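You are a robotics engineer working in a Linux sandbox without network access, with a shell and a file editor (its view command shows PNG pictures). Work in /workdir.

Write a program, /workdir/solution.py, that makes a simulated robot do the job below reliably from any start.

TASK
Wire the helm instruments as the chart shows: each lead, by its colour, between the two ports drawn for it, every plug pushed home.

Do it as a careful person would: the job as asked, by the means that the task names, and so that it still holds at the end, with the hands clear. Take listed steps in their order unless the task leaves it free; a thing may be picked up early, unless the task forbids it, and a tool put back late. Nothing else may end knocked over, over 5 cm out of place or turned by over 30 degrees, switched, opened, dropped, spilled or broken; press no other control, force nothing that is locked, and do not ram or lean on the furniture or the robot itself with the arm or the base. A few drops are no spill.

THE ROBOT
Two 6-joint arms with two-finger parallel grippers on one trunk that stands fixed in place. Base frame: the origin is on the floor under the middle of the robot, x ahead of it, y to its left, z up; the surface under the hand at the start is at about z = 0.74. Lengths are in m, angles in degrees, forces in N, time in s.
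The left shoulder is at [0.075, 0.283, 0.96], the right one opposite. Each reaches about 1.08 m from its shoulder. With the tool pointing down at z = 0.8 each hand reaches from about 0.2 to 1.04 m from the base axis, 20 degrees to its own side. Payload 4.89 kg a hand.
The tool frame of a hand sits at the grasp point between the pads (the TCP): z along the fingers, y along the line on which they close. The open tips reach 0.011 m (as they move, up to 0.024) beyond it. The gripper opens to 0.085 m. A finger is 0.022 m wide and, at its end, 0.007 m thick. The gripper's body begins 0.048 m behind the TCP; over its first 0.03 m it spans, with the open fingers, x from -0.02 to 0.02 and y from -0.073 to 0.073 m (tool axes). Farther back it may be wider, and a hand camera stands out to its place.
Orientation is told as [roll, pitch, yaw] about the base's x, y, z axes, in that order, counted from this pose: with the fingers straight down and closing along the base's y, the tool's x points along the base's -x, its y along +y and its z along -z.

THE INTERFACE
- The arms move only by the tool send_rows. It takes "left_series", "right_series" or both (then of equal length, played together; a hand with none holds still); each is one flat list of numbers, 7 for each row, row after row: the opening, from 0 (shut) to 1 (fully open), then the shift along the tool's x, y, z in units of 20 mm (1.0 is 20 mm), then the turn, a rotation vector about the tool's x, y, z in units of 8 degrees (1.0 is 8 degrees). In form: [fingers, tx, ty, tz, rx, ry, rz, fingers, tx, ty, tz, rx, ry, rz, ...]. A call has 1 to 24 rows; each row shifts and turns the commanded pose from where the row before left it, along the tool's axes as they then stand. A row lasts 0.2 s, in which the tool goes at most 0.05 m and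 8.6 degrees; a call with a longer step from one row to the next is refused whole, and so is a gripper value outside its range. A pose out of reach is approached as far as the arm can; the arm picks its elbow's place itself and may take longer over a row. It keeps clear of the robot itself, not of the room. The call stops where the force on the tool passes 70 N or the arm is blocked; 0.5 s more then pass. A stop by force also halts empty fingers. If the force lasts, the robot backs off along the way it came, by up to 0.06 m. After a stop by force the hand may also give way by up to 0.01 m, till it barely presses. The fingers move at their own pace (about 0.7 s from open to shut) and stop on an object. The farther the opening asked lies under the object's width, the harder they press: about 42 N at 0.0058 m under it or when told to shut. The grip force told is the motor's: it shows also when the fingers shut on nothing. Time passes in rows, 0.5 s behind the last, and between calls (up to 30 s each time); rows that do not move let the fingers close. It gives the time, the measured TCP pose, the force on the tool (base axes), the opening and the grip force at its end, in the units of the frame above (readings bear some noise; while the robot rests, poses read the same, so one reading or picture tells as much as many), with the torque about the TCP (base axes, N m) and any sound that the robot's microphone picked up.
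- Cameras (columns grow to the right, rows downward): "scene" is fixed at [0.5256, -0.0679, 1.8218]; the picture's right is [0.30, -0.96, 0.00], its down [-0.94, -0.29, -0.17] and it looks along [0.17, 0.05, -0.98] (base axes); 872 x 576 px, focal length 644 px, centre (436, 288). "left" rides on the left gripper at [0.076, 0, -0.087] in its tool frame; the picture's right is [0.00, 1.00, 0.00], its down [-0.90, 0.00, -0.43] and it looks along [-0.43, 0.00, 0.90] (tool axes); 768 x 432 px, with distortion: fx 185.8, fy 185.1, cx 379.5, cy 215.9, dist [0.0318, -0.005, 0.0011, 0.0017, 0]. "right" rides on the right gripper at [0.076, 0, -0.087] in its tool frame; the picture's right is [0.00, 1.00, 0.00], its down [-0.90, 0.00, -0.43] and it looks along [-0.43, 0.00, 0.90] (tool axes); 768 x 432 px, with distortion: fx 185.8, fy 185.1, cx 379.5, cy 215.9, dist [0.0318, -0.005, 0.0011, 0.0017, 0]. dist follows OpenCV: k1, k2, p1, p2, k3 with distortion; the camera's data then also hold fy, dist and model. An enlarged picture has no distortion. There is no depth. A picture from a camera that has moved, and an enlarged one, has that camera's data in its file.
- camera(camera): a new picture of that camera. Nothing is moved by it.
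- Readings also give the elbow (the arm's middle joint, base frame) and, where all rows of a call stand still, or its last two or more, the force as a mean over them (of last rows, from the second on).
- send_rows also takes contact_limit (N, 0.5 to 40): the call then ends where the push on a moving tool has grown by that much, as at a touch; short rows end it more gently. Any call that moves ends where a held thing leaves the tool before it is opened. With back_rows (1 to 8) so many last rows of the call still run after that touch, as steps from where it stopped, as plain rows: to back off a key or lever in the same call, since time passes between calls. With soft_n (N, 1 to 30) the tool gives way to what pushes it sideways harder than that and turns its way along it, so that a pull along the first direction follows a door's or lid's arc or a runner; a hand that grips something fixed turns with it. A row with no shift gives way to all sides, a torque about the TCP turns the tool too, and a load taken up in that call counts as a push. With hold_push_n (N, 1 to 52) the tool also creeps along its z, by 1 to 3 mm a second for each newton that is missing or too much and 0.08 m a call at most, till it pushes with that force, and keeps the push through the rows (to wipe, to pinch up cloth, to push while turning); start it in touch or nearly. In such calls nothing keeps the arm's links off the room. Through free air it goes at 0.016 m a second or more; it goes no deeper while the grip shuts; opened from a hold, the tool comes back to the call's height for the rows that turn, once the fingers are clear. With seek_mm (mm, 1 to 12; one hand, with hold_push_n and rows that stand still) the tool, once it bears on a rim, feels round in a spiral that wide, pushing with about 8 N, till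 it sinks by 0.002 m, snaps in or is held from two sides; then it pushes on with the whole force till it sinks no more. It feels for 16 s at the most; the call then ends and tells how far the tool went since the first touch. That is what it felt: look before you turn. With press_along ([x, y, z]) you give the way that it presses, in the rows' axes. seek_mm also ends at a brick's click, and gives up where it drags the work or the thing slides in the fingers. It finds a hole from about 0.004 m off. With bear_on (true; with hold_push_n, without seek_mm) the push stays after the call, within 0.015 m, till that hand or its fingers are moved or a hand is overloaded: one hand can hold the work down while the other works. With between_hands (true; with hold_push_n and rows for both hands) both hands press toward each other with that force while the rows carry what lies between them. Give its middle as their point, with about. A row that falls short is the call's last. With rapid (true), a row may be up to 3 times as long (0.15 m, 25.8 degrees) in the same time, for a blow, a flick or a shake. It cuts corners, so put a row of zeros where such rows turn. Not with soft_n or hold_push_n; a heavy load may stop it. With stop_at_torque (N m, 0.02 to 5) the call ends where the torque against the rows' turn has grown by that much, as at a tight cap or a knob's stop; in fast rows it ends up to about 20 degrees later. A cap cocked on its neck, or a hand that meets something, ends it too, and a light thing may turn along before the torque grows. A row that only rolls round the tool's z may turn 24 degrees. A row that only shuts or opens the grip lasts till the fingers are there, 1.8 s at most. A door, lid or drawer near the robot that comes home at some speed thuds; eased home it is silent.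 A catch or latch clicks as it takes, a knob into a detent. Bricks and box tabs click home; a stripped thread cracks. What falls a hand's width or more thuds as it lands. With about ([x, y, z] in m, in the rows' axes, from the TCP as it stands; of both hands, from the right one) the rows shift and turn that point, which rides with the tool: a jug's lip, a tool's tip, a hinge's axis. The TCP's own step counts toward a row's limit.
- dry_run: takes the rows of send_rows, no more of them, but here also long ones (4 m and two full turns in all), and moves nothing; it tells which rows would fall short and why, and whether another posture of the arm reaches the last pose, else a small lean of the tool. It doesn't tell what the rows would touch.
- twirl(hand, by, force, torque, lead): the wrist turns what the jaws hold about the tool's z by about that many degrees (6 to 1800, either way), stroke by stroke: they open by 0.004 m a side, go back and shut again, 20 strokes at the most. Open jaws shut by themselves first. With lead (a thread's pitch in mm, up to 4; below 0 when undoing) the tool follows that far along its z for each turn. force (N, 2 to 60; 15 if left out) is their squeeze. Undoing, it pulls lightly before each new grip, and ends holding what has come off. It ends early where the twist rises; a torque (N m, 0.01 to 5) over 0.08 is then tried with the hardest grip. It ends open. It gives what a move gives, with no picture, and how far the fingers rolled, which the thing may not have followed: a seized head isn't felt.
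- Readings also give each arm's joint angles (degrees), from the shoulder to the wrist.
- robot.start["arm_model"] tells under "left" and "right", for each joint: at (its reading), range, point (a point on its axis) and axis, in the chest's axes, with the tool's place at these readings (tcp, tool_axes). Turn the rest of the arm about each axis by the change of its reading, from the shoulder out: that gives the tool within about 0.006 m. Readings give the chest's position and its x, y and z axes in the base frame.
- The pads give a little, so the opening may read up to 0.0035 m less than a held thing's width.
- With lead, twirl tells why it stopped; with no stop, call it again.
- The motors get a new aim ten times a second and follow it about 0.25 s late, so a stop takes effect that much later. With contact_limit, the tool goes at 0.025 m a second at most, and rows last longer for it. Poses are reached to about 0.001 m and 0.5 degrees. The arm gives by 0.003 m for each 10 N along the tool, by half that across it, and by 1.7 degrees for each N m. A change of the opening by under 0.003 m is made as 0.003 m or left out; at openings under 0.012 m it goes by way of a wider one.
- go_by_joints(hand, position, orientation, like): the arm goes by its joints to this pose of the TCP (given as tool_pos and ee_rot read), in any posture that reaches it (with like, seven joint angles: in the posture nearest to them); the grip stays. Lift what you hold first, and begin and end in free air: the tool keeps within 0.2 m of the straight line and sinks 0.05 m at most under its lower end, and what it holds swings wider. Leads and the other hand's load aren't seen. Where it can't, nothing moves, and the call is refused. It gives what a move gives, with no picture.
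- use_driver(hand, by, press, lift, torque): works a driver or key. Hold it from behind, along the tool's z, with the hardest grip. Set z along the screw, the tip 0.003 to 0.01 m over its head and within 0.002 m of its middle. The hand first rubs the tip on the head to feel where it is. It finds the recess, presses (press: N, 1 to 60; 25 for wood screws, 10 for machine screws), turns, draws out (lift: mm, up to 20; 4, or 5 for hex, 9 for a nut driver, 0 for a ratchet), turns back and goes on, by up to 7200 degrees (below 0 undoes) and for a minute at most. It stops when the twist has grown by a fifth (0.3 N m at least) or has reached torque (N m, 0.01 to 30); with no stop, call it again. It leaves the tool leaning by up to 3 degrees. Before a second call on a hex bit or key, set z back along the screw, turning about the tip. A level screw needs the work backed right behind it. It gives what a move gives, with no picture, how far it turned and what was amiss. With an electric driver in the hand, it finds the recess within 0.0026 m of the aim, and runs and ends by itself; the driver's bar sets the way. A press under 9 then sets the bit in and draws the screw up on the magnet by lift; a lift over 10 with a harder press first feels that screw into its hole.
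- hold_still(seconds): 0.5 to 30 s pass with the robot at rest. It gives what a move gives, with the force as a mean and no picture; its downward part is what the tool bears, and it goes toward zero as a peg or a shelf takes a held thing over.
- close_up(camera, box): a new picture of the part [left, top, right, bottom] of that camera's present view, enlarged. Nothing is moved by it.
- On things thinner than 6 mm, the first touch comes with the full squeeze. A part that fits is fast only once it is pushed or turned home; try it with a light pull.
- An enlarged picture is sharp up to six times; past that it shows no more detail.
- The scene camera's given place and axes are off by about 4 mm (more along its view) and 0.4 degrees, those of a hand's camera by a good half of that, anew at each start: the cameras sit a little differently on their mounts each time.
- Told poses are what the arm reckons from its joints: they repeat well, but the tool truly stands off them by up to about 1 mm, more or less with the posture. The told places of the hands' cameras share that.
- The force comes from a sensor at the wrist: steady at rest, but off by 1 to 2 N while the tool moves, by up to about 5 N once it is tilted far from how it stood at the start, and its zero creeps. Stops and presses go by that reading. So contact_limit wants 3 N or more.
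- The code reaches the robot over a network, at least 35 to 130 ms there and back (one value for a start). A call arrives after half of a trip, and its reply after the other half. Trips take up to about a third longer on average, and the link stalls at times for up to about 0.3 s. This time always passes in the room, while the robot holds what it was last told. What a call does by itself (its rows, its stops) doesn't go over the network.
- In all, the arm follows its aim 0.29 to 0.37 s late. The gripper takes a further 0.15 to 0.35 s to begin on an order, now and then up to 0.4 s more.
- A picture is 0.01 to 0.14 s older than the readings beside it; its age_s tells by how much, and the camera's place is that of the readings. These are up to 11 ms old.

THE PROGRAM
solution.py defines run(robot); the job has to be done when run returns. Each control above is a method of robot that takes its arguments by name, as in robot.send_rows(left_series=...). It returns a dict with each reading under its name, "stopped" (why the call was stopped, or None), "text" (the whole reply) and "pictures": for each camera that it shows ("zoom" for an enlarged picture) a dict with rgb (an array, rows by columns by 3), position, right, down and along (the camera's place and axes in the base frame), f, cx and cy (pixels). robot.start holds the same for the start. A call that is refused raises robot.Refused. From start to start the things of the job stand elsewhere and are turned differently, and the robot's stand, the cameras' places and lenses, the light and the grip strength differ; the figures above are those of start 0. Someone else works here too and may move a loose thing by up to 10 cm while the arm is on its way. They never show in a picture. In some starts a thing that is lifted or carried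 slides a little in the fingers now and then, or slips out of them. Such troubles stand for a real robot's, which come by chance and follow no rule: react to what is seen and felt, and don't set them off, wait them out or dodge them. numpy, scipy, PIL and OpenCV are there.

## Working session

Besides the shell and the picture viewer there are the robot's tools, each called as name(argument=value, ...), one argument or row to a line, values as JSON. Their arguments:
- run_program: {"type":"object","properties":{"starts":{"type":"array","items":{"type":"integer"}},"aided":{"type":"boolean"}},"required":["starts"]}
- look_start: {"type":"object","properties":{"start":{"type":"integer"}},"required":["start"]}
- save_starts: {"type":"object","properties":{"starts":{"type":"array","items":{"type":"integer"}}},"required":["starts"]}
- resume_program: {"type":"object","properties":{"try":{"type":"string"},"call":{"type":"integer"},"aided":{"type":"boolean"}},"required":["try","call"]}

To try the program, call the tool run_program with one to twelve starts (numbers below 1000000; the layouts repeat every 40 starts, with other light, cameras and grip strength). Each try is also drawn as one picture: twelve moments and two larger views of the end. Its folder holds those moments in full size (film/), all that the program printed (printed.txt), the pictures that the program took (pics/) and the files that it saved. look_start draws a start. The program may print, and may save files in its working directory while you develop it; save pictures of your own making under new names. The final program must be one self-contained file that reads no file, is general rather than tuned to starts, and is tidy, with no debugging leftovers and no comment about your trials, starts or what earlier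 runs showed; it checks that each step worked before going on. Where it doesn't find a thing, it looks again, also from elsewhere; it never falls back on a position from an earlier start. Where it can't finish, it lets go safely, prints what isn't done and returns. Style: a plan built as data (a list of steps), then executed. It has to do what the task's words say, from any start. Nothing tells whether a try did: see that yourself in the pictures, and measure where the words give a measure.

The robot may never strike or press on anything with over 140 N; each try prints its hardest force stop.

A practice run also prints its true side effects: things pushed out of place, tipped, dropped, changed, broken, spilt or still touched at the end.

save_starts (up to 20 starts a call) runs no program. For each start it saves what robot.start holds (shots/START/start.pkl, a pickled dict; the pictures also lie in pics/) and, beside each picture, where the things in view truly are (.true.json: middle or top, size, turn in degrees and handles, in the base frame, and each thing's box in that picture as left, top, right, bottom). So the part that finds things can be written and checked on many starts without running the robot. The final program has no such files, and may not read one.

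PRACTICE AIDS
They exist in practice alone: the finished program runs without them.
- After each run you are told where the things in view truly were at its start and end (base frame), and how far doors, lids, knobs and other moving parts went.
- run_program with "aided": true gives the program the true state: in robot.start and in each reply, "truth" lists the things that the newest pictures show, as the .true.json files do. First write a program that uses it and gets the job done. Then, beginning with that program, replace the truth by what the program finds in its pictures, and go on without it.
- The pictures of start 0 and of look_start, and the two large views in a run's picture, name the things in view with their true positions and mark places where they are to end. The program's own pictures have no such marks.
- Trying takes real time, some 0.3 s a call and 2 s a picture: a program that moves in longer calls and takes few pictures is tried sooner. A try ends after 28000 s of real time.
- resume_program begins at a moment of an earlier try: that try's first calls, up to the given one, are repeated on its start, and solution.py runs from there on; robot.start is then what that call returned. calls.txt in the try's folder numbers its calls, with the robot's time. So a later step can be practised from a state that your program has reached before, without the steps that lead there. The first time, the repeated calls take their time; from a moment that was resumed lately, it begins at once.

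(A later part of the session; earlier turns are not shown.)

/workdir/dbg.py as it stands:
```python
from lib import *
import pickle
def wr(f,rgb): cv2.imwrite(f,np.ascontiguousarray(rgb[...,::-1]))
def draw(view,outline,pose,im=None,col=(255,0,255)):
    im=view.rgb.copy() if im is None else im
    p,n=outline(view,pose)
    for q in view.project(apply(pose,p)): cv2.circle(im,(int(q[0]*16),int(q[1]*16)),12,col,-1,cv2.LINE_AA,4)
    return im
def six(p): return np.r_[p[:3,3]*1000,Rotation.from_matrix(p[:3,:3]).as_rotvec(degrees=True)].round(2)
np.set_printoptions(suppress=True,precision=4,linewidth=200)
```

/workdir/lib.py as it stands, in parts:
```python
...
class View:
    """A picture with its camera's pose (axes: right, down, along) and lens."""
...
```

View /workdir/runs/008_start0/film.png

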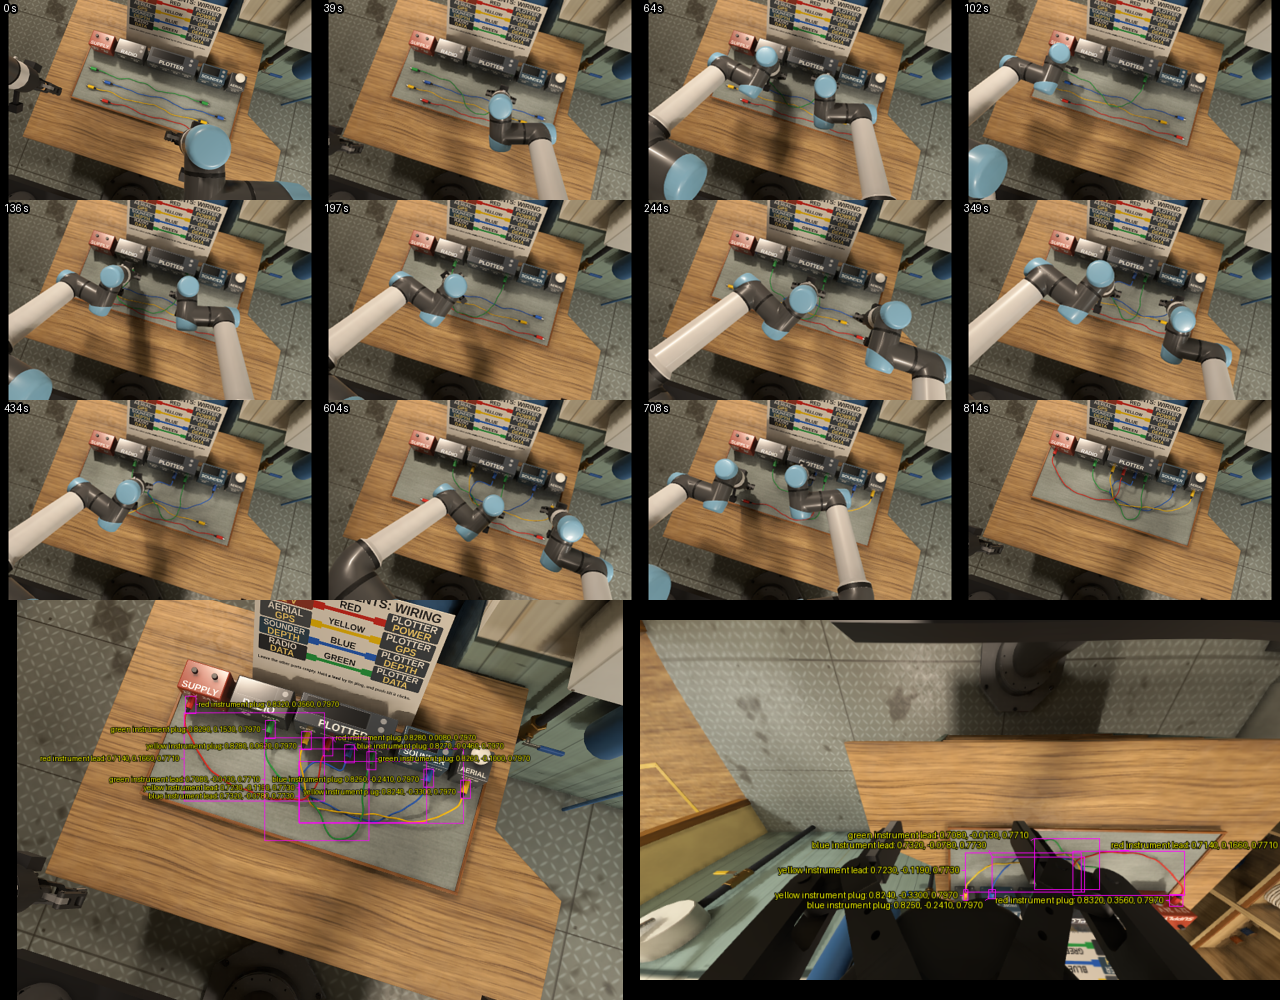

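```bash
cd /workdir && sed -n 1,75p runs/008_start0/trace.txt | cut -c1-260
```

```text
STEP calibrate 0
    t2.6 l n9  [0.3603, 0.1996, 0.93] [0.0, 0.0, 0.0] F[-0.7, 0.8, 0.8] g0.0853 0.0  
    t2.6 r n9  [0.3594, -0.1991, 0.9306] [0.0, -0.1, 0.0] F[0.7, 0.1, 0.5] g0.0853 0.1  
calibrate left [-0.9, -0.0, -4.2, 0.0, -0.0, -0.0] 0.927
calibrate right [-1.1, 2.3, -1.1, 0.0, 0.0, 0.0] 0.903
    t4.3 l n1  [0.3603, 0.1995, 0.947] [0.0, -0.1, 0.0] F[-0.3, 0.5, 0.0] g0.0853 0.0  
    t5.4 r n1  [0.3595, -0.1992, 0.946] [0.0, -0.1, 0.0] F[-0.2, 0.0, 0.1] g0.0853 0.0  
STEP connect green PLOTTER DATA 0
    t7.6 l n7  [0.5597, 0.2001, 0.9473] [0.1, -20.0, 0.0] F[-0.6, 0.2, 0.5] g0.0853 0.0  
    t7.6 r n7  [0.5604, -0.2006, 0.9475] [-0.2, -19.8, 0.1] F[-0.6, -0.2, -0.1] g0.0853 0.0  
board [839.9, 10.8, 796.6, 0.0, 0.0, -0.7] [0.928, 0.968, 0.988, 0.978, 0.943, 0.097, 0.972, 0.969, 0.988, 0.959, 0.936]
plugs green [(np.float64(0.72), [747.0, -226.0], -85), (np.float64(0.67), [752.0, 345.0], 89), (np.float64(0.72), [754.0, 351.0], 83), (np.float64(0.67), [749.0, -222.0], -85)]
    t11.2 l n7  [0.38, 0.36, 1.0491] [-0.2, -0.2, -0.1] F[0.2, 0.4, 0.6] g0.0853 0.1  
    t14.4 r n12  [0.7464, -0.2186, 0.947] [-0.2, -19.8, -84.6] F[0.1, 0.6, -1.5] g0.0272 0.1  
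    t20.0 r n26 {'contact_limit': 8} [0.7462, -0.2173, 0.8289] [0.3, -20.1, -84.6] F[0.7, 0.3, -0.6] g0.0272 0.1  
    t21.2 r n26 {'contact_limit': 8} [0.7464, -0.2175, 0.8239] [0.3, -20.1, -84.6] F[0.3, 0.6, -0.6] g0.0272 0.1  
hover 1 [-3.2, 2.4, 0.2, -5.1, 0.3, -6.0] [749.3, -222.7, 759.7, -4.0, 4.1, -90.6] 1.0
    t23.0 r n2  [0.7488, -0.2147, 0.8012] [0.2, -20.1, -91.0] F[-0.2, 0.5, -0.6] g0.0272 0.0  
    t27.4 r n26 {'contact_limit': 4} [0.7497, -0.2147, 0.7779] [0.2, -20.1, -90.9] F[0.2, 0.4, -0.3] g0.0272 0.4 stopped in row 19 (right hand): the force on the tool changed by as much as was asked; the commanded pose now lies on the row's line, as far along 
touch -0.5
    t28.4 r n1  [0.7494, -0.2147, 0.7791] [0.3, -20.1, -90.9] F[0.3, 0.2, -1.0] g0.0272 0.0  
    t30.0 r n1  [0.7493, -0.2148, 0.779] [-0.1, -20.2, -90.5] F[0.0, 0.4, -1.3] g0.0155 41.7  
    t33.8 r n15 {'contact_limit': 12} [0.7493, -0.2146, 0.8536] [-0.1, -20.2, -90.5] F[0.3, 0.6, -1.5] g0.0155 41.7  
    t39.5 r n24 {'contact_limit': 12} [0.7347, -0.0992, 0.8563] [0.4, -19.8, -0.7] F[-0.5, -0.3, -0.2] g0.0155 41.6  
    t42.5 l n11  [0.6816, 0.1814, 0.9472] [-0.1, -0.1, -0.6] F[-0.6, 0.6, 1.5] g0.0 30.0  
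board [840.6, 10.5, 796.9, 0.0, 0.0, -0.6] [0.91, 0.905, 0.981, 0.983, 0.966, 0.966, 0.935, 0.928, 0.958, 0.976, 0.952]
steady [-0.07, 0.123, -0.045] 0.026
    t45.4 l n4  [0.7709, 0.1349, 0.8755] [0.1, 0.1, -0.6] F[-0.3, 0.4, 0.7] g0.0 29.8  
    t49.8 l n18 {'contact_limit': 8} [0.7711, 0.1349, 0.7876] [0.0, 0.0, -0.6] F[-0.4, -0.1, 0.8] g0.0 30.2  
    t52.4 l n12 {'contact_limit': 4} [0.7711, 0.1348, 0.7759] [0.0, 0.0, -0.6] F[-0.6, 0.9, 1.6] g0.0 32.0 stopped in row 10 (left hand): the force on the tool changed by as much as was asked; the commanded pose now lies on the row's line, as far along as t 
    t54.4 l n6 {'hold_push_n': 35.0, 'bear_on': True} [0.7711, 0.1348, 0.7759] [0.0, -0.1, -0.6] F[-10.8, 4.2, 34.9] g0.0 31.8  
    t58.5 r n12 {'contact_limit': 12} [0.7721, -0.0992, 0.8158] [-0.1, -20.1, -0.5] F[-0.1, -0.1, -0.1] g0.0155 42.0  
sight [-0.7, 1.1, 0.6, 0.0, 0.0, -0.0] 0.986 [0.2, 0.0, 0.3, -2.4, -0.4, -0.0] 0.739
    t60.8 r n6 {'contact_limit': 12} [0.8016, -0.0988, 0.8167] [0.2, -19.6, -0.7] F[-0.6, 0.4, 0.2] g0.0155 41.8  
aimed [-29.0, 0.3, -0.1, 0.3, -0.0, -0.1] [-0.6, 0.4, 0.2]
    t64.4 r n14 {'contact_limit': 11} [0.812, -0.0992, 0.8164] [0.0, -19.3, -0.7] F[-8.7, -1.6, 1.7] g0.0155 41.7  
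entered 7.0 [-18.7, -0.0, -0.5, 0.1, 0.3, -0.1] [-8.1, -2.0, 1.5]
    t65.7 r n2  [0.8132, -0.0993, 0.8168] [0.1, -19.0, -0.6] F[-11.9, -0.6, 0.6] g0.0155 42.0  
push 8.1 [-11.3, -1.0, 0.4] False
    t66.9 r n2  [0.8149, -0.0992, 0.8165] [0.1, -19.1, -0.6] F[-12.4, -0.7, 1.3] g0.0155 41.7  
push 9.8 [-11.8, -1.1, 1.1] False
    t68.1 r n2  [0.8168, -0.0993, 0.8164] [0.0, -19.1, -0.7] F[-12.7, -1.4, 1.4] g0.0155 41.9  ['heard: snap']
push 11.7 [-12.1, -1.8, 1.2] False
    t69.4 r n2  [0.8178, -0.0993, 0.8167] [0.0, -18.9, -0.6] F[-14.4, -1.5, 0.2] g0.0155 41.2  
push 12.7 [-13.8, -1.9, 0.0] True
    t70.6 r n2  [0.8178, -0.0992, 0.8167] [0.0, -18.9, -0.7] F[-20.8, -3.0, 0.9] g0.0155 42.0  
push 12.7 [-20.2, -3.4, 0.7] True
    t71.6 r n1  [0.8178, -0.0992, 0.8165] [0.0, -19.1, -0.7] F[-11.2, -2.1, 1.4] g0.0155 42.5  
    t73.8 r n1  [0.8179, -0.099, 0.8164] [0.0, -19.2, -0.7] F[-0.4, 0.2, -0.1] g0.0276 0.0  
    t75.6 r n5  [0.8028, -0.0993, 0.8692] [0.1, -19.4, -0.7] F[0.5, -0.3, -0.4] g0.0276 0.0  
seating PLOTTER DATA [-14.6, 0.1, -0.0, -4.9, 0.6, -0.1] -0.1 0.396 1.0
    t77.7 l n5  [0.7714, 0.1348, 0.93] [0.0, -0.1, -0.6] F[-0.3, 0.2, 0.8] g0.0 30.4  
    t79.8 r n2  [0.8026, -0.0995, 0.9475] [0.1, -19.3, -0.7] F[0.0, 0.1, -0.6] g0.0276 0.0  
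STEP connect green RADIO DATA 0
    t82.1 l n7  [0.6024, 0.2139, 0.9464] [0.0, -20.3, -0.8] F[-0.9, 1.0, 0.7] g0.0853 0.0  
    t82.1 r n7  [0.5986, -0.1867, 0.9468] [-0.2, -20.2, -0.5] F[0.2, 0.1, 0.2] g0.0853 0.1  
board [840.2, 10.3, 797.0, 0.0, 0.0, -0.6] [0.921, 0.971, 0.989, 0.983, 0.954, 0.563, 0.957, 0.64, 0.979, 0.962, 0.927]
plugs green [(np.float64(0.67), [754.0, 339.0], 89), (np.float64(0.71), [755.0, 346.0], 89)]
    t86.0 r n8  [0.3798, -0.3597, 1.0495] [0.4, -0.3, -0.2] F[0.1, 0.3, -0.1] g0.0853 0.1  
    t89.5 l n13  [0.7552, 0.3381, 0.9463] [0.1, -19.9, 89.2] F[0.4, 0.1, 0.3] g0.0272 0.0  
    t95.1 l n26 {'contact_limit': 8} [0.7551, 0.3382, 0.8288] [0.1, -19.9, 89.6] F[0.3, 0.5, 0.9] g0.0272 0.0  
    t96.3 l n26 {'contact_limit': 8} [0.755, 0.3385, 0.8238] [0.1, -19.9, 89.6] F[0.4, 0.5, 0.5] g0.0272 0.1  
hover 1 [-6.0, -0.1, 0.5, 0.4, 0.1, 2.4] [755.5, 340.3, 760.5, 0.3, 0.4, 91.8] 1.0
    t97.9 l n2  [0.7556, 0.3315, 0.8027] [0.1, -19.9, 91.9] F[0.6, 0.3, 0.7] g0.0272 0.1  
    t102.3 l n26 {'contact_limit': 4} [0.756, 0.3319, 0.7781] [0.0, -19.9, 91.9] F[0.2, 0.3, 1.0] g0.0272 0.0 stopped in row 19 (left hand): the force on the tool changed by as much as was asked; the commanded pose now lies on the row's line, as far along as t
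touch -1.1
    t103.3 l n1  [0.7558, 0.3318, 0.779] [0.0, -19.9, 91.9] F[0.5, 1.1, 0.1] g0.0272 0.0  
    t104.7 l n1  [0.7558, 0.3318, 0.779] [0.0, -19.9, 91.9] F[0.3, 1.3, 0.1] g0.016 41.9  
    t108.5 l n15 {'contact_limit': 12} [0.7552, 0.3315, 0.854] [0.0, -19.9, 91.9] F[0.5, 0.9, -0.1] g0.016 41.8  
    t114.1 l n36 {'contact_limit': 12} [0.7432, 0.2123, 0.8554] [-0.4, -20.3, 30.1] F[-0.2, 1.5, 0.4] g0.016 41.6  
    t117.3 l n36 {'contact_limit': 12} [0.7374, 0.1529, 0.8563] [0.1, -20.2, -0.7] F[-0.3, 0.8, 0.9] g0.016 41.7  
    t120.4 r n11  [0.6781, -0.1256, 0.9464] [-0.1, 0.0, -0.7] F[0.0, 0.0, 0.1] g0.0 32.3  
board [840.4, 11.2, 796.9, 0.0, 0.0, -0.7] [0.954, 0.95, 0.969, 0.963, 0.971, 0.968, 0.959, 0.0, 0.982, 0.956, 0.948]
steady [-0.109, -0.123, -0.045] 0.027
    t123.3 r n3  [0.7297, -0.1097, 0.8754] [-0.1, 0.1, -0.7] F[-0.1, -0.1, 1.0] g0.0 32.0  
```

```bash
cd /workdir && for s in 0 15; do grep -E "^(STEP|PRINT|hover|touch|sight|entered|seating|steady)" runs/008_start$s/trace.txt | cut -c1-150; done
```

```text
STEP calibrate 0
STEP connect green PLOTTER DATA 0
hover 1 [-3.2, 2.4, 0.2, -5.1, 0.3, -6.0] [749.3, -222.7, 759.7, -4.0, 4.1, -90.6] 1.0
touch -0.5
steady [-0.07, 0.123, -0.045] 0.026
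sight [-0.7, 1.1, 0.6, 0.0, 0.0, -0.0] 0.986 [0.2, 0.0, 0.3, -2.4, -0.4, -0.0] 0.739
entered 7.0 [-18.7, -0.0, -0.5, 0.1, 0.3, -0.1] [-8.1, -2.0, 1.5]
seating PLOTTER DATA [-14.6, 0.1, -0.0, -4.9, 0.6, -0.1] -0.1 0.396 1.0
STEP connect green RADIO DATA 0
hover 1 [-6.0, -0.1, 0.5, 0.4, 0.1, 2.4] [755.5, 340.3, 760.5, 0.3, 0.4, 91.8] 1.0
touch -1.1
steady [-0.109, -0.123, -0.045] 0.027
sight [0.4, 0.2, 0.5, -0.0, 0.0, -0.0] 0.979 [1.1, 0.0, 0.4, -0.5, -1.0, 0.1] 0.746
entered 6.7 [-19.0, 0.0, -0.0, 0.0, 0.3, 0.1] [-0.4, -1.0, 1.2]
seating RADIO DATA [-14.6, -0.0, -0.0, -0.6, 0.5, 0.0] -0.1 0.389 1.0
STEP connect blue PLOTTER DEPTH 0
hover 1 [2.0, -1.4, 0.3, -6.5, 0.2, -0.3] [709.9, 263.7, 759.7, -5.3, -4.9, 89.0] 0.742
touch -0.2
steady [-0.174, -0.307, -0.045] 0.027
sight [-0.3, 0.6, 1.0, 0.0, 0.0, -0.0] 0.972 [-4.6, 0.0, 0.4, -1.2, -0.8, 0.0] 0.732
PRINT connect blue PLOTTER DEPTH: the plug has slid in the fingers
STEP connect blue PLOTTER DEPTH 1
hover 1 [-0.3, 0.3, 0.4, -16.8, 0.9, -2.5] [730.0, -48.4, 760.3, -16.7, 2.8, -15.1] 1.0
touch -0.9
steady [-0.147, 0.192, -0.045] 0.027
sight [-0.8, 1.1, 0.1, -0.0, 0.0, -0.0] 0.944 [1.6, 0.7, -0.2, -1.7, -1.5, 0.1] 0.468
entered 8.4 [-17.3, 0.9, 0.0, -0.1, 0.3, -0.1] [-7.0, 1.8, 2.2]
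seating PLOTTER DEPTH [-14.6, -0.3, 0.0, 1.4, -0.2, 0.3] -0.1 0.396 0.574
STEP connect blue SOUNDER DEPTH 0
hover 1 [-1.5, -0.1, 0.1, -15.7, 1.3, -5.9] [705.1, -301.5, 760.5, -11.9, 12.8, -89.9] 1.0
touch -1.2
steady [-0.201, -0.004, -0.045] 0.027
sight [-1.1, 1.1, 0.6, 0.0, 0.0, -0.0] 0.958 [1.3, 0.8, -0.3, -1.5, -2.5, -0.0] 0.471
entered 7.8 [-17.9, 1.0, -0.5, 0.0, 0.3, 0.2] [-2.5, 1.0, 1.1]
seating SOUNDER DEPTH [-14.6, -0.3, 0.0, 0.9, -0.0, 0.2] -0.1 0.389 0.569
STEP connect yellow PLOTTER GPS 0
hover 1 [-7.1, -0.3, 1.0, -1.1, 0.0, -0.3] [666.0, 328.5, 760.6, -0.9, -0.9, 89.1] 1.0
touch -1.1
steady [-0.156, -0.199, -0.045] 0.027
sight [-0.1, 0.8, 0.8, -0.0, 0.0, -0.0] 0.944 [1.1, 0.1, 0.3, -1.4, -1.5, 0.2] 0.689
entered 6.0 [-19.7, 0.4, -0.1, 0.0, 0.5, 0.0] [-9.1, -0.7, -0.2]
seating PLOTTER GPS [-14.5, 0.1, 0.0, -2.7, 0.4, 0.0] -0.2 0.403 0.985
STEP connect yellow AERIAL GPS 0
hover 1 [-0.6, 0.1, 0.3, -5.1, 0.4, -5.4] [656.4, -234.9, 759.8, -3.9, 4.2, -89.8] 0.865
touch -0.4
steady [-0.19, -0.093, -0.045] 0.027
sight [-0.8, 2.0, 0.9, 0.0, 0.0, -0.0] 0.931 [0.5, -0.6, -0.3, 1.7, -2.0, -0.0] 0.479
sight [-0.1, 0.3, 0.1, 0.0, 0.0, 0.0] 0.951 [0.3, 1.0, 0.0, -0.7, 0.8, -0.1] 0.308
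PRINT connect yellow AERIAL GPS: the port and the plug do not show well enough
STEP connect yellow AERIAL GPS 1
hover 1 [-0.1, -0.2, -0.1, -12.3, 0.5, -3.9] [727.6, -331.9, 760.6, -12.2, 1.8, -16.4] 1.0
touch -1.3
steady [-0.192, -0.093, -0.045] 0.027
sight [-0.9, 1.7, 1.1, 0.0, 0.0, -0.0] 0.958 [2.9, 0.7, -0.2, -1.9, 0.8, -0.0] 0.463
sight [-0.1, -0.0, -0.3, -0.0, 0.0, 0.0] 0.993 [1.0, 0.0, -0.2, -1.5, 1.5, -0.1] 0.466
entered 9.2 [-16.5, 0.6, -2.0, 0.2, 0.2, 0.1] [-5.3, 1.2, -2.1]
seating AERIAL GPS [-15.2, -0.3, 0.0, -0.6, 0.0, 0.1] 0.5 0.417 0.546
STEP connect red PLOTTER POWER 0
hover 1 [-1.7, -0.2, -0.5, 2.0, 0.2, 0.3] [613.7, -330.4, 760.6, 1.7, -1.4, -90.5] 1.0
touch -1.3
steady [-0.16, 0.248, -0.045] 0.069
sight [-0.5, 1.4, 0.3, -0.0, 0.0, -0.0] 0.958 [1.0, 0.0, 0.3, -1.1, -0.6, 0.0] 0.719
entered 6.8 [-18.9, -0.0, -0.4, -0.3, 0.5, -0.1] [-7.8, 0.6, -0.4]
seating PLOTTER POWER [-14.6, 0.0, 0.0, -1.2, 0.4, -0.1] -0.1 0.389 1.0
STEP connect red SUPPLY 12 V 0
hover 1 [-4.9, 0.4, -0.5, -7.4, 0.2, 2.9] [618.9, 232.3, 760.8, -6.0, -5.6, 91.9] 1.0
touch -1.3
steady [-0.156, 0.093, -0.045] 0.027
sight [1.0, 1.5, -0.2, 0.0, -0.0, -0.0] 0.938 [1.0, 0.0, 0.0, -2.2, -0.6, 0.1] 0.694
sight [0.0, 0.2, 0.1, -0.0, -0.0, -0.0] 0.951 [-0.1, -0.0, 0.0, -2.2, 0.0, 0.0] 0.693
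entered 6.7 [-19.0, -0.2, -0.5, 0.1, 0.6, 0.3] [-9.8, 1.8, -0.4]
seating SUPPLY 12 V [-14.7, 0.0, -0.0, -2.9, 0.3, -0.0] -0.0 0.396 0.946
STEP rest 0
PRINT All leads are wired.
STEP calibrate 0
STEP connect green PLOTTER DATA 0
hover 1 [-2.9, 2.0, 2.1, -7.2, -0.1, -6.4] [803.2, -267.5, 759.2, -6.0, 5.3, -90.4] 1.0
touch 0.7
steady [-0.07, 0.129, -0.045] 0.027
sight [-0.7, 1.3, 1.9, -0.0, 0.0, -0.0] 0.951 [-1.4, 0.0, 0.4, -2.5, -0.1, 0.1] 0.712
sight [-0.2, -0.4, -0.0, -0.0, 0.0, -0.0] 0.951 [-0.4, 0.0, 0.2, -2.6, 0.2, 0.0] 0.719
entered 6.7 [-19.0, 0.3, -0.2, -0.3, 0.3, -0.3] [-9.4, -0.3, -0.7]
seating PLOTTER DATA [-14.7, 0.1, -0.0, -4.2, 0.5, -0.2] -0.0 0.389 0.977
STEP connect green RADIO DATA 0
hover 1 [-0.8, -2.4, 0.6, 3.3, -0.0, 3.2] [803.7, 297.4, 759.0, 2.7, 2.6, 92.8] 0.984
touch -0.0
steady [-0.109, -0.123, -0.045] 0.027
sight [-0.3, 0.8, 0.7, -0.0, 0.0, -0.0] 0.931 [0.4, 0.0, 0.5, 0.0, -0.6, 0.2] 0.727
entered 6.7 [-19.0, -0.3, -0.1, 0.0, 0.4, 0.3] [-8.2, 1.8, 2.0]
seating RADIO DATA [-14.5, -0.1, -0.0, -0.7, 0.7, 0.1] -0.2 0.41 1.0
STEP connect blue PLOTTER DEPTH 0
hover 1 [-4.9, 0.1, 1.1, -6.4, 0.0, -0.3] [759.4, 215.7, 759.4, -5.1, -5.0, 89.4] 0.977
touch 0.4
steady [-0.147, 0.192, -0.045] 0.027
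sight [-0.0, 1.0, 1.9, -0.0, 0.0, -0.0] 0.944 [-1.1, 0.0, 0.3, -3.0, -0.2, 0.1] 0.712
sight [0.6, -0.0, -0.4, 0.0, 0.0, -0.0] 0.965 [-0.3, 0.0, 0.2, -3.3, 0.2, 0.1] 0.698
entered 7.0 [-18.7, 0.2, 0.2, 0.0, 0.5, -0.1] [-0.9, 1.0, 0.2]
seating PLOTTER DEPTH [-14.7, -0.1, 0.1, -3.3, 0.4, 0.1] 0.0 0.389 0.985
STEP connect blue SOUNDER DEPTH 0
hover 1 [0.2, 0.2, 0.7, -2.4, -0.1, -5.7] [758.1, -346.8, 759.6, -2.0, 1.7, -89.9] 1.0
touch 0.1
steady [-0.204, -0.003, -0.045] 0.027
sight [-2.5, 0.9, 1.9, -0.0, 0.0, -0.0] 0.958 [-0.8, 0.0, 0.4, -2.0, -0.2, -0.0] 0.691
sight [-0.6, 0.0, 0.1, -0.0, 0.0, -0.0] 0.958 [-0.3, -0.0, 0.2, -1.9, 0.3, -0.0] 0.691
entered 6.7 [-19.0, 0.1, -0.0, -0.2, 0.5, 0.1] [-6.8, 1.1, 1.5]
seating SOUNDER DEPTH [-14.6, 0.0, -0.0, -2.9, 0.6, -0.3] -0.1 0.382 1.0
STEP connect yellow PLOTTER GPS 0
hover 1 [-9.1, 1.5, 1.0, -3.3, -0.2, -0.3] [714.1, 284.4, 759.2, -2.4, -2.7, 89.5] 1.0
touch -0.1
steady [-0.153, -0.199, -0.045] 0.027
sight [-0.6, 1.5, 0.2, 0.0, 0.0, -0.0] 0.958 [0.3, 0.1, 0.1, -2.5, -2.0, 0.1] 0.655
sight [0.1, 0.2, 0.1, -0.0, 0.0, -0.0] 0.944 [-0.1, -0.0, 0.1, -2.4, 0.2, 0.0] 0.664
entered 7.1 [-18.6, 0.2, -0.3, 0.0, 0.3, -0.2] [-8.8, 1.4, -0.5]
seating PLOTTER GPS [-14.7, 0.1, -0.0, -3.6, 0.4, -0.2] -0.0 0.403 1.0
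STEP connect yellow AERIAL GPS 0
hover 1 [0.5, -0.4, 1.0, -18.5, 0.7, 0.8] [711.6, -281.0, 758.9, -14.0, 15.1, -88.6] 0.875
touch 0.8
steady [-0.118, -0.093, -0.045] 0.027
sight [-3.3, 1.8, 1.0, -0.0, 0.0, -0.0] 0.958 [0.0, -0.7, -0.4, 2.6, -0.1, -0.0] 0.518
sight [-0.1, -0.1, 0.1, -0.0, 0.0, -0.0] 0.958 [0.4, -0.0, -0.4, 1.7, -0.9, -0.0] 0.525
entered 6.5 [-19.2, -0.4, -2.0, 0.0, 0.8, -0.4] [2.0, 0.9, -2.7]
seating AERIAL GPS [-15.7, 0.2, 0.1, 3.4, -0.0, -0.5] 1.0 0.444 0.684
STEP connect red PLOTTER POWER 0
hover 1 [4.2, 0.3, 0.2, -5.4, 0.2, 0.0] [668.4, -382.5, 760.1, -4.0, 4.4, -90.1] 0.708
touch -0.3
steady [-0.16, 0.248, -0.045] 0.066
sight [0.5, 0.4, 0.5, 0.0, 0.0, 0.0] 0.958 [-5.8, 0.0, 0.4, -1.0, -0.2, 0.0] 0.745
PRINT connect red PLOTTER POWER: the plug has slid in the fingers
STEP connect red PLOTTER POWER 1
hover 1 [4.1, 0.6, 0.5, -13.6, 2.0, -4.1] [780.3, -43.3, 759.5, -13.3, -5.4, 56.0] 0.77
touch 0.1
steady [-0.16, 0.248, -0.045] 0.063
sight [0.3, 0.3, 1.3, -0.0, 0.0, 0.0] 0.986 [2.2, 0.3, -0.0, -2.3, 4.2, 0.0] 0.573
entered 9.2 [-16.5, 0.4, -0.6, 0.1, 0.3, -0.1] [-4.1, 0.7, -1.7]
seating PLOTTER POWER [-14.9, -0.2, 0.1, -2.2, -0.2, 0.6] 0.2 0.382 0.702
STEP connect red SUPPLY 12 V 0
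hover 1 [-5.3, 0.5, 0.7, -0.8, 0.1, -0.2] [669.4, 187.2, 759.8, -0.7, -0.5, 89.7] 1.0
touch -0.7
steady [-0.148, 0.093, -0.045] 0.027
sight [-0.6, 1.7, 0.2, -0.0, 0.0, -0.0] 0.938 [1.7, 0.0, 0.4, -1.6, -3.7, 0.1] 0.671
sight [-0.3, 0.0, 0.0, 0.0, 0.0, -0.0] 0.938 [-0.2, 0.0, 0.1, -1.8, -0.1, 0.1] 0.644
entered 7.6 [-18.1, 0.3, -0.6, 0.1, 0.4, 0.3] [-9.1, 2.3, 1.8]
seating SUPPLY 12 V [-14.7, -0.1, -0.0, -2.2, 0.4, 0.2] 0.0 0.396 0.954
STEP rest 0
PRINT All leads are wired.
```

```bash
cd /workdir && cat >> dbg.py <<'E'
def load(run): 
    L=pickle.load(open(f'runs/{run}/log.pkl','rb')); col=None; out=[]
    for tag,args,k in L:
        if tag=='STEP' and len(args)>2: col=args[1]; name=args[2]
        if 'view' in k: k['view']=View(**k['view'])
        if 'views' in k: k['views']=[View(**v) for v in k['views']]
        k.update(tag=tag,args=args,colour=col,name=name if col else None,run=run); out.append(k)
    return out
def sheet(ims,cols=3,w=512,f='tmp/a.png'):
    h=int(w*435/768); ims=[cv2.resize(i,(w,h),interpolation=cv2.INTER_AREA) for i in ims]
    while len(ims)%cols: ims.append(ims[0]*0)
    wr(f,np.vstack([np.hstack(ims[i:i+cols]) for i in range(0,len(ims),cols)]))
def show(e,txt=''):
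    im=e['view'].rgb.copy()
    if 'plug' in e: draw(e['view'],plug_outline,e['plug'],im)
    if 'port' in e: draw(e['view'],ring_outline,e['port'],im,(0,255,255))
    cv2.putText(im,f"{e['run'][4:]} {e['tag']} {e['name']} {txt}",(5,25),0,0.8,(255,255,255),2); return im
E
cat > tmp/g.py <<'E'
import sys; sys.path.insert(0,'.')
from dbg import *
ims=[]
for r in ('008_start0','008_start15'):
    for e in load(r):
        if e['tag']=='hover' and e['args'][-1]<0.9 or e['tag']=='sight' and e['args'][-1]<0.52: ims.append(show(e,'%.2f'%e['args'][-1]))
sheet(ims)
E
python3 tmp/g.py; grep -A22 "STEP connect yellow AERIAL GPS 0" runs/008_start15/trace.txt | tail -1 >/dev/null; awk '/STEP connect yellow AERIAL/,/STEP connect red/' runs/008_start15/trace.txt | cut -c1-200 | tail -32
```

```text
sight [-0.1, -0.1, 0.1, -0.0, 0.0, -0.0] 0.958 [0.4, -0.0, -0.4, 1.7, -0.9, -0.0] 0.525
    t441.9 r n6 {'contact_limit': 12} [0.8541, -0.3739, 0.8181] [0.1, -18.8, 0.1] F[-1.8, -0.6, 0.3] g0.0157 36.3  
aimed [-29.7, -0.5, -0.3, -0.0, 0.2, -0.3] [-1.8, -0.6, 0.3]
    t445.6 r n15 {'contact_limit': 11} [0.8649, -0.3738, 0.8165] [0.1, -18.2, 0.0] F[0.2, 0.3, -2.4] g0.0157 35.7 stopped in row 15 (right hand): the force on the tool changed by as much as was asked;
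entered 6.5 [-19.2, -0.4, -2.0, 0.0, 0.8, -0.4] [2.0, 0.9, -2.7]
    t446.9 r n3  [0.8648, -0.3737, 0.8165] [-0.2, -18.2, 0.0] F[-6.5, -1.3, -3.2] g0.0157 35.9  
push 6.4 [-4.7, -0.7, -3.5] False
    t448.2 r n3  [0.865, -0.3737, 0.8166] [-0.1, -18.0, 0.1] F[-9.4, -0.5, -3.0] g0.0157 35.7  
push 6.6 [-7.6, 0.1, -3.3] False
    t449.4 r n3  [0.8668, -0.3736, 0.8164] [-0.2, -17.9, 0.0] F[-12.0, -0.9, -3.0] g0.0157 35.9  
push 8.3 [-10.2, -0.3, -3.3] False
    t450.7 r n3  [0.8672, -0.3737, 0.8167] [-0.1, -17.7, 0.1] F[-14.7, -0.3, -2.3] g0.0157 35.5  
push 8.6 [-12.9, 0.3, -2.6] False
    t452.0 r n3  [0.8683, -0.3736, 0.8165] [-0.1, -17.6, 0.1] F[-18.3, 0.6, -2.2] g0.0157 36.0  
push 9.7 [-16.5, 1.2, -2.5] False
    t453.2 r n3  [0.869, -0.3741, 0.8169] [-0.2, -17.3, 0.4] F[-22.6, -1.2, -1.9] g0.0157 35.9  
push 10.3 [-20.8, -0.6, -2.2] False
    t454.5 r n3  [0.8712, -0.3739, 0.8169] [-0.2, -17.2, 0.4] F[-22.8, -1.8, -1.9] g0.0157 35.9  
push 12.5 [-21.0, -1.2, -2.2] False
    t455.8 r n3  [0.8721, -0.3739, 0.8172] [-0.1, -17.1, 0.5] F[-24.9, 0.0, -1.6] g0.0157 35.6  ['heard: snap']
push 13.3 [-23.1, 0.6, -1.9] False
    t457.0 r n3  [0.8728, -0.374, 0.8172] [-0.2, -16.9, 0.4] F[-29.9, -1.3, 1.5] g0.0157 35.9  
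push 13.9 [-28.1, -0.7, 1.2] True
    t458.3 r n3  [0.8731, -0.374, 0.8173] [-0.1, -16.7, 0.4] F[-34.3, -0.4, 2.2] g0.0157 35.9  
push 14.2 [-32.5, 0.2, 1.9] True
    t459.4 r n2  [0.8729, -0.374, 0.8172] [-0.1, -17.4, 0.4] F[-16.8, -0.2, -0.2] g0.0157 35.3  
    t461.5 r n1  [0.8732, -0.3742, 0.8173] [-0.1, -17.4, 0.4] F[-1.6, 0.4, 0.8] g0.0268 0.1  
    t463.1 r n5  [0.8599, -0.3738, 0.8705] [-0.1, -18.6, 0.4] F[-1.0, -0.5, 0.9] g0.0268 0.0  
seating AERIAL GPS [-15.7, 0.2, 0.1, 3.4, -0.0, -0.5] 1.0 0.444 0.684
    t465.3 l n5  [0.7755, -0.1264, 0.9258] [0.0, -0.2, 0.5] F[0.5, -0.1, 0.1] g0.0 19.1  
    t467.2 r n2  [0.8591, -0.374, 0.9471] [-0.1, -18.7, 0.4] F[-0.8, -0.4, 0.3] g0.0268 0.0  
STEP connect red PLOTTER POWER 0
```

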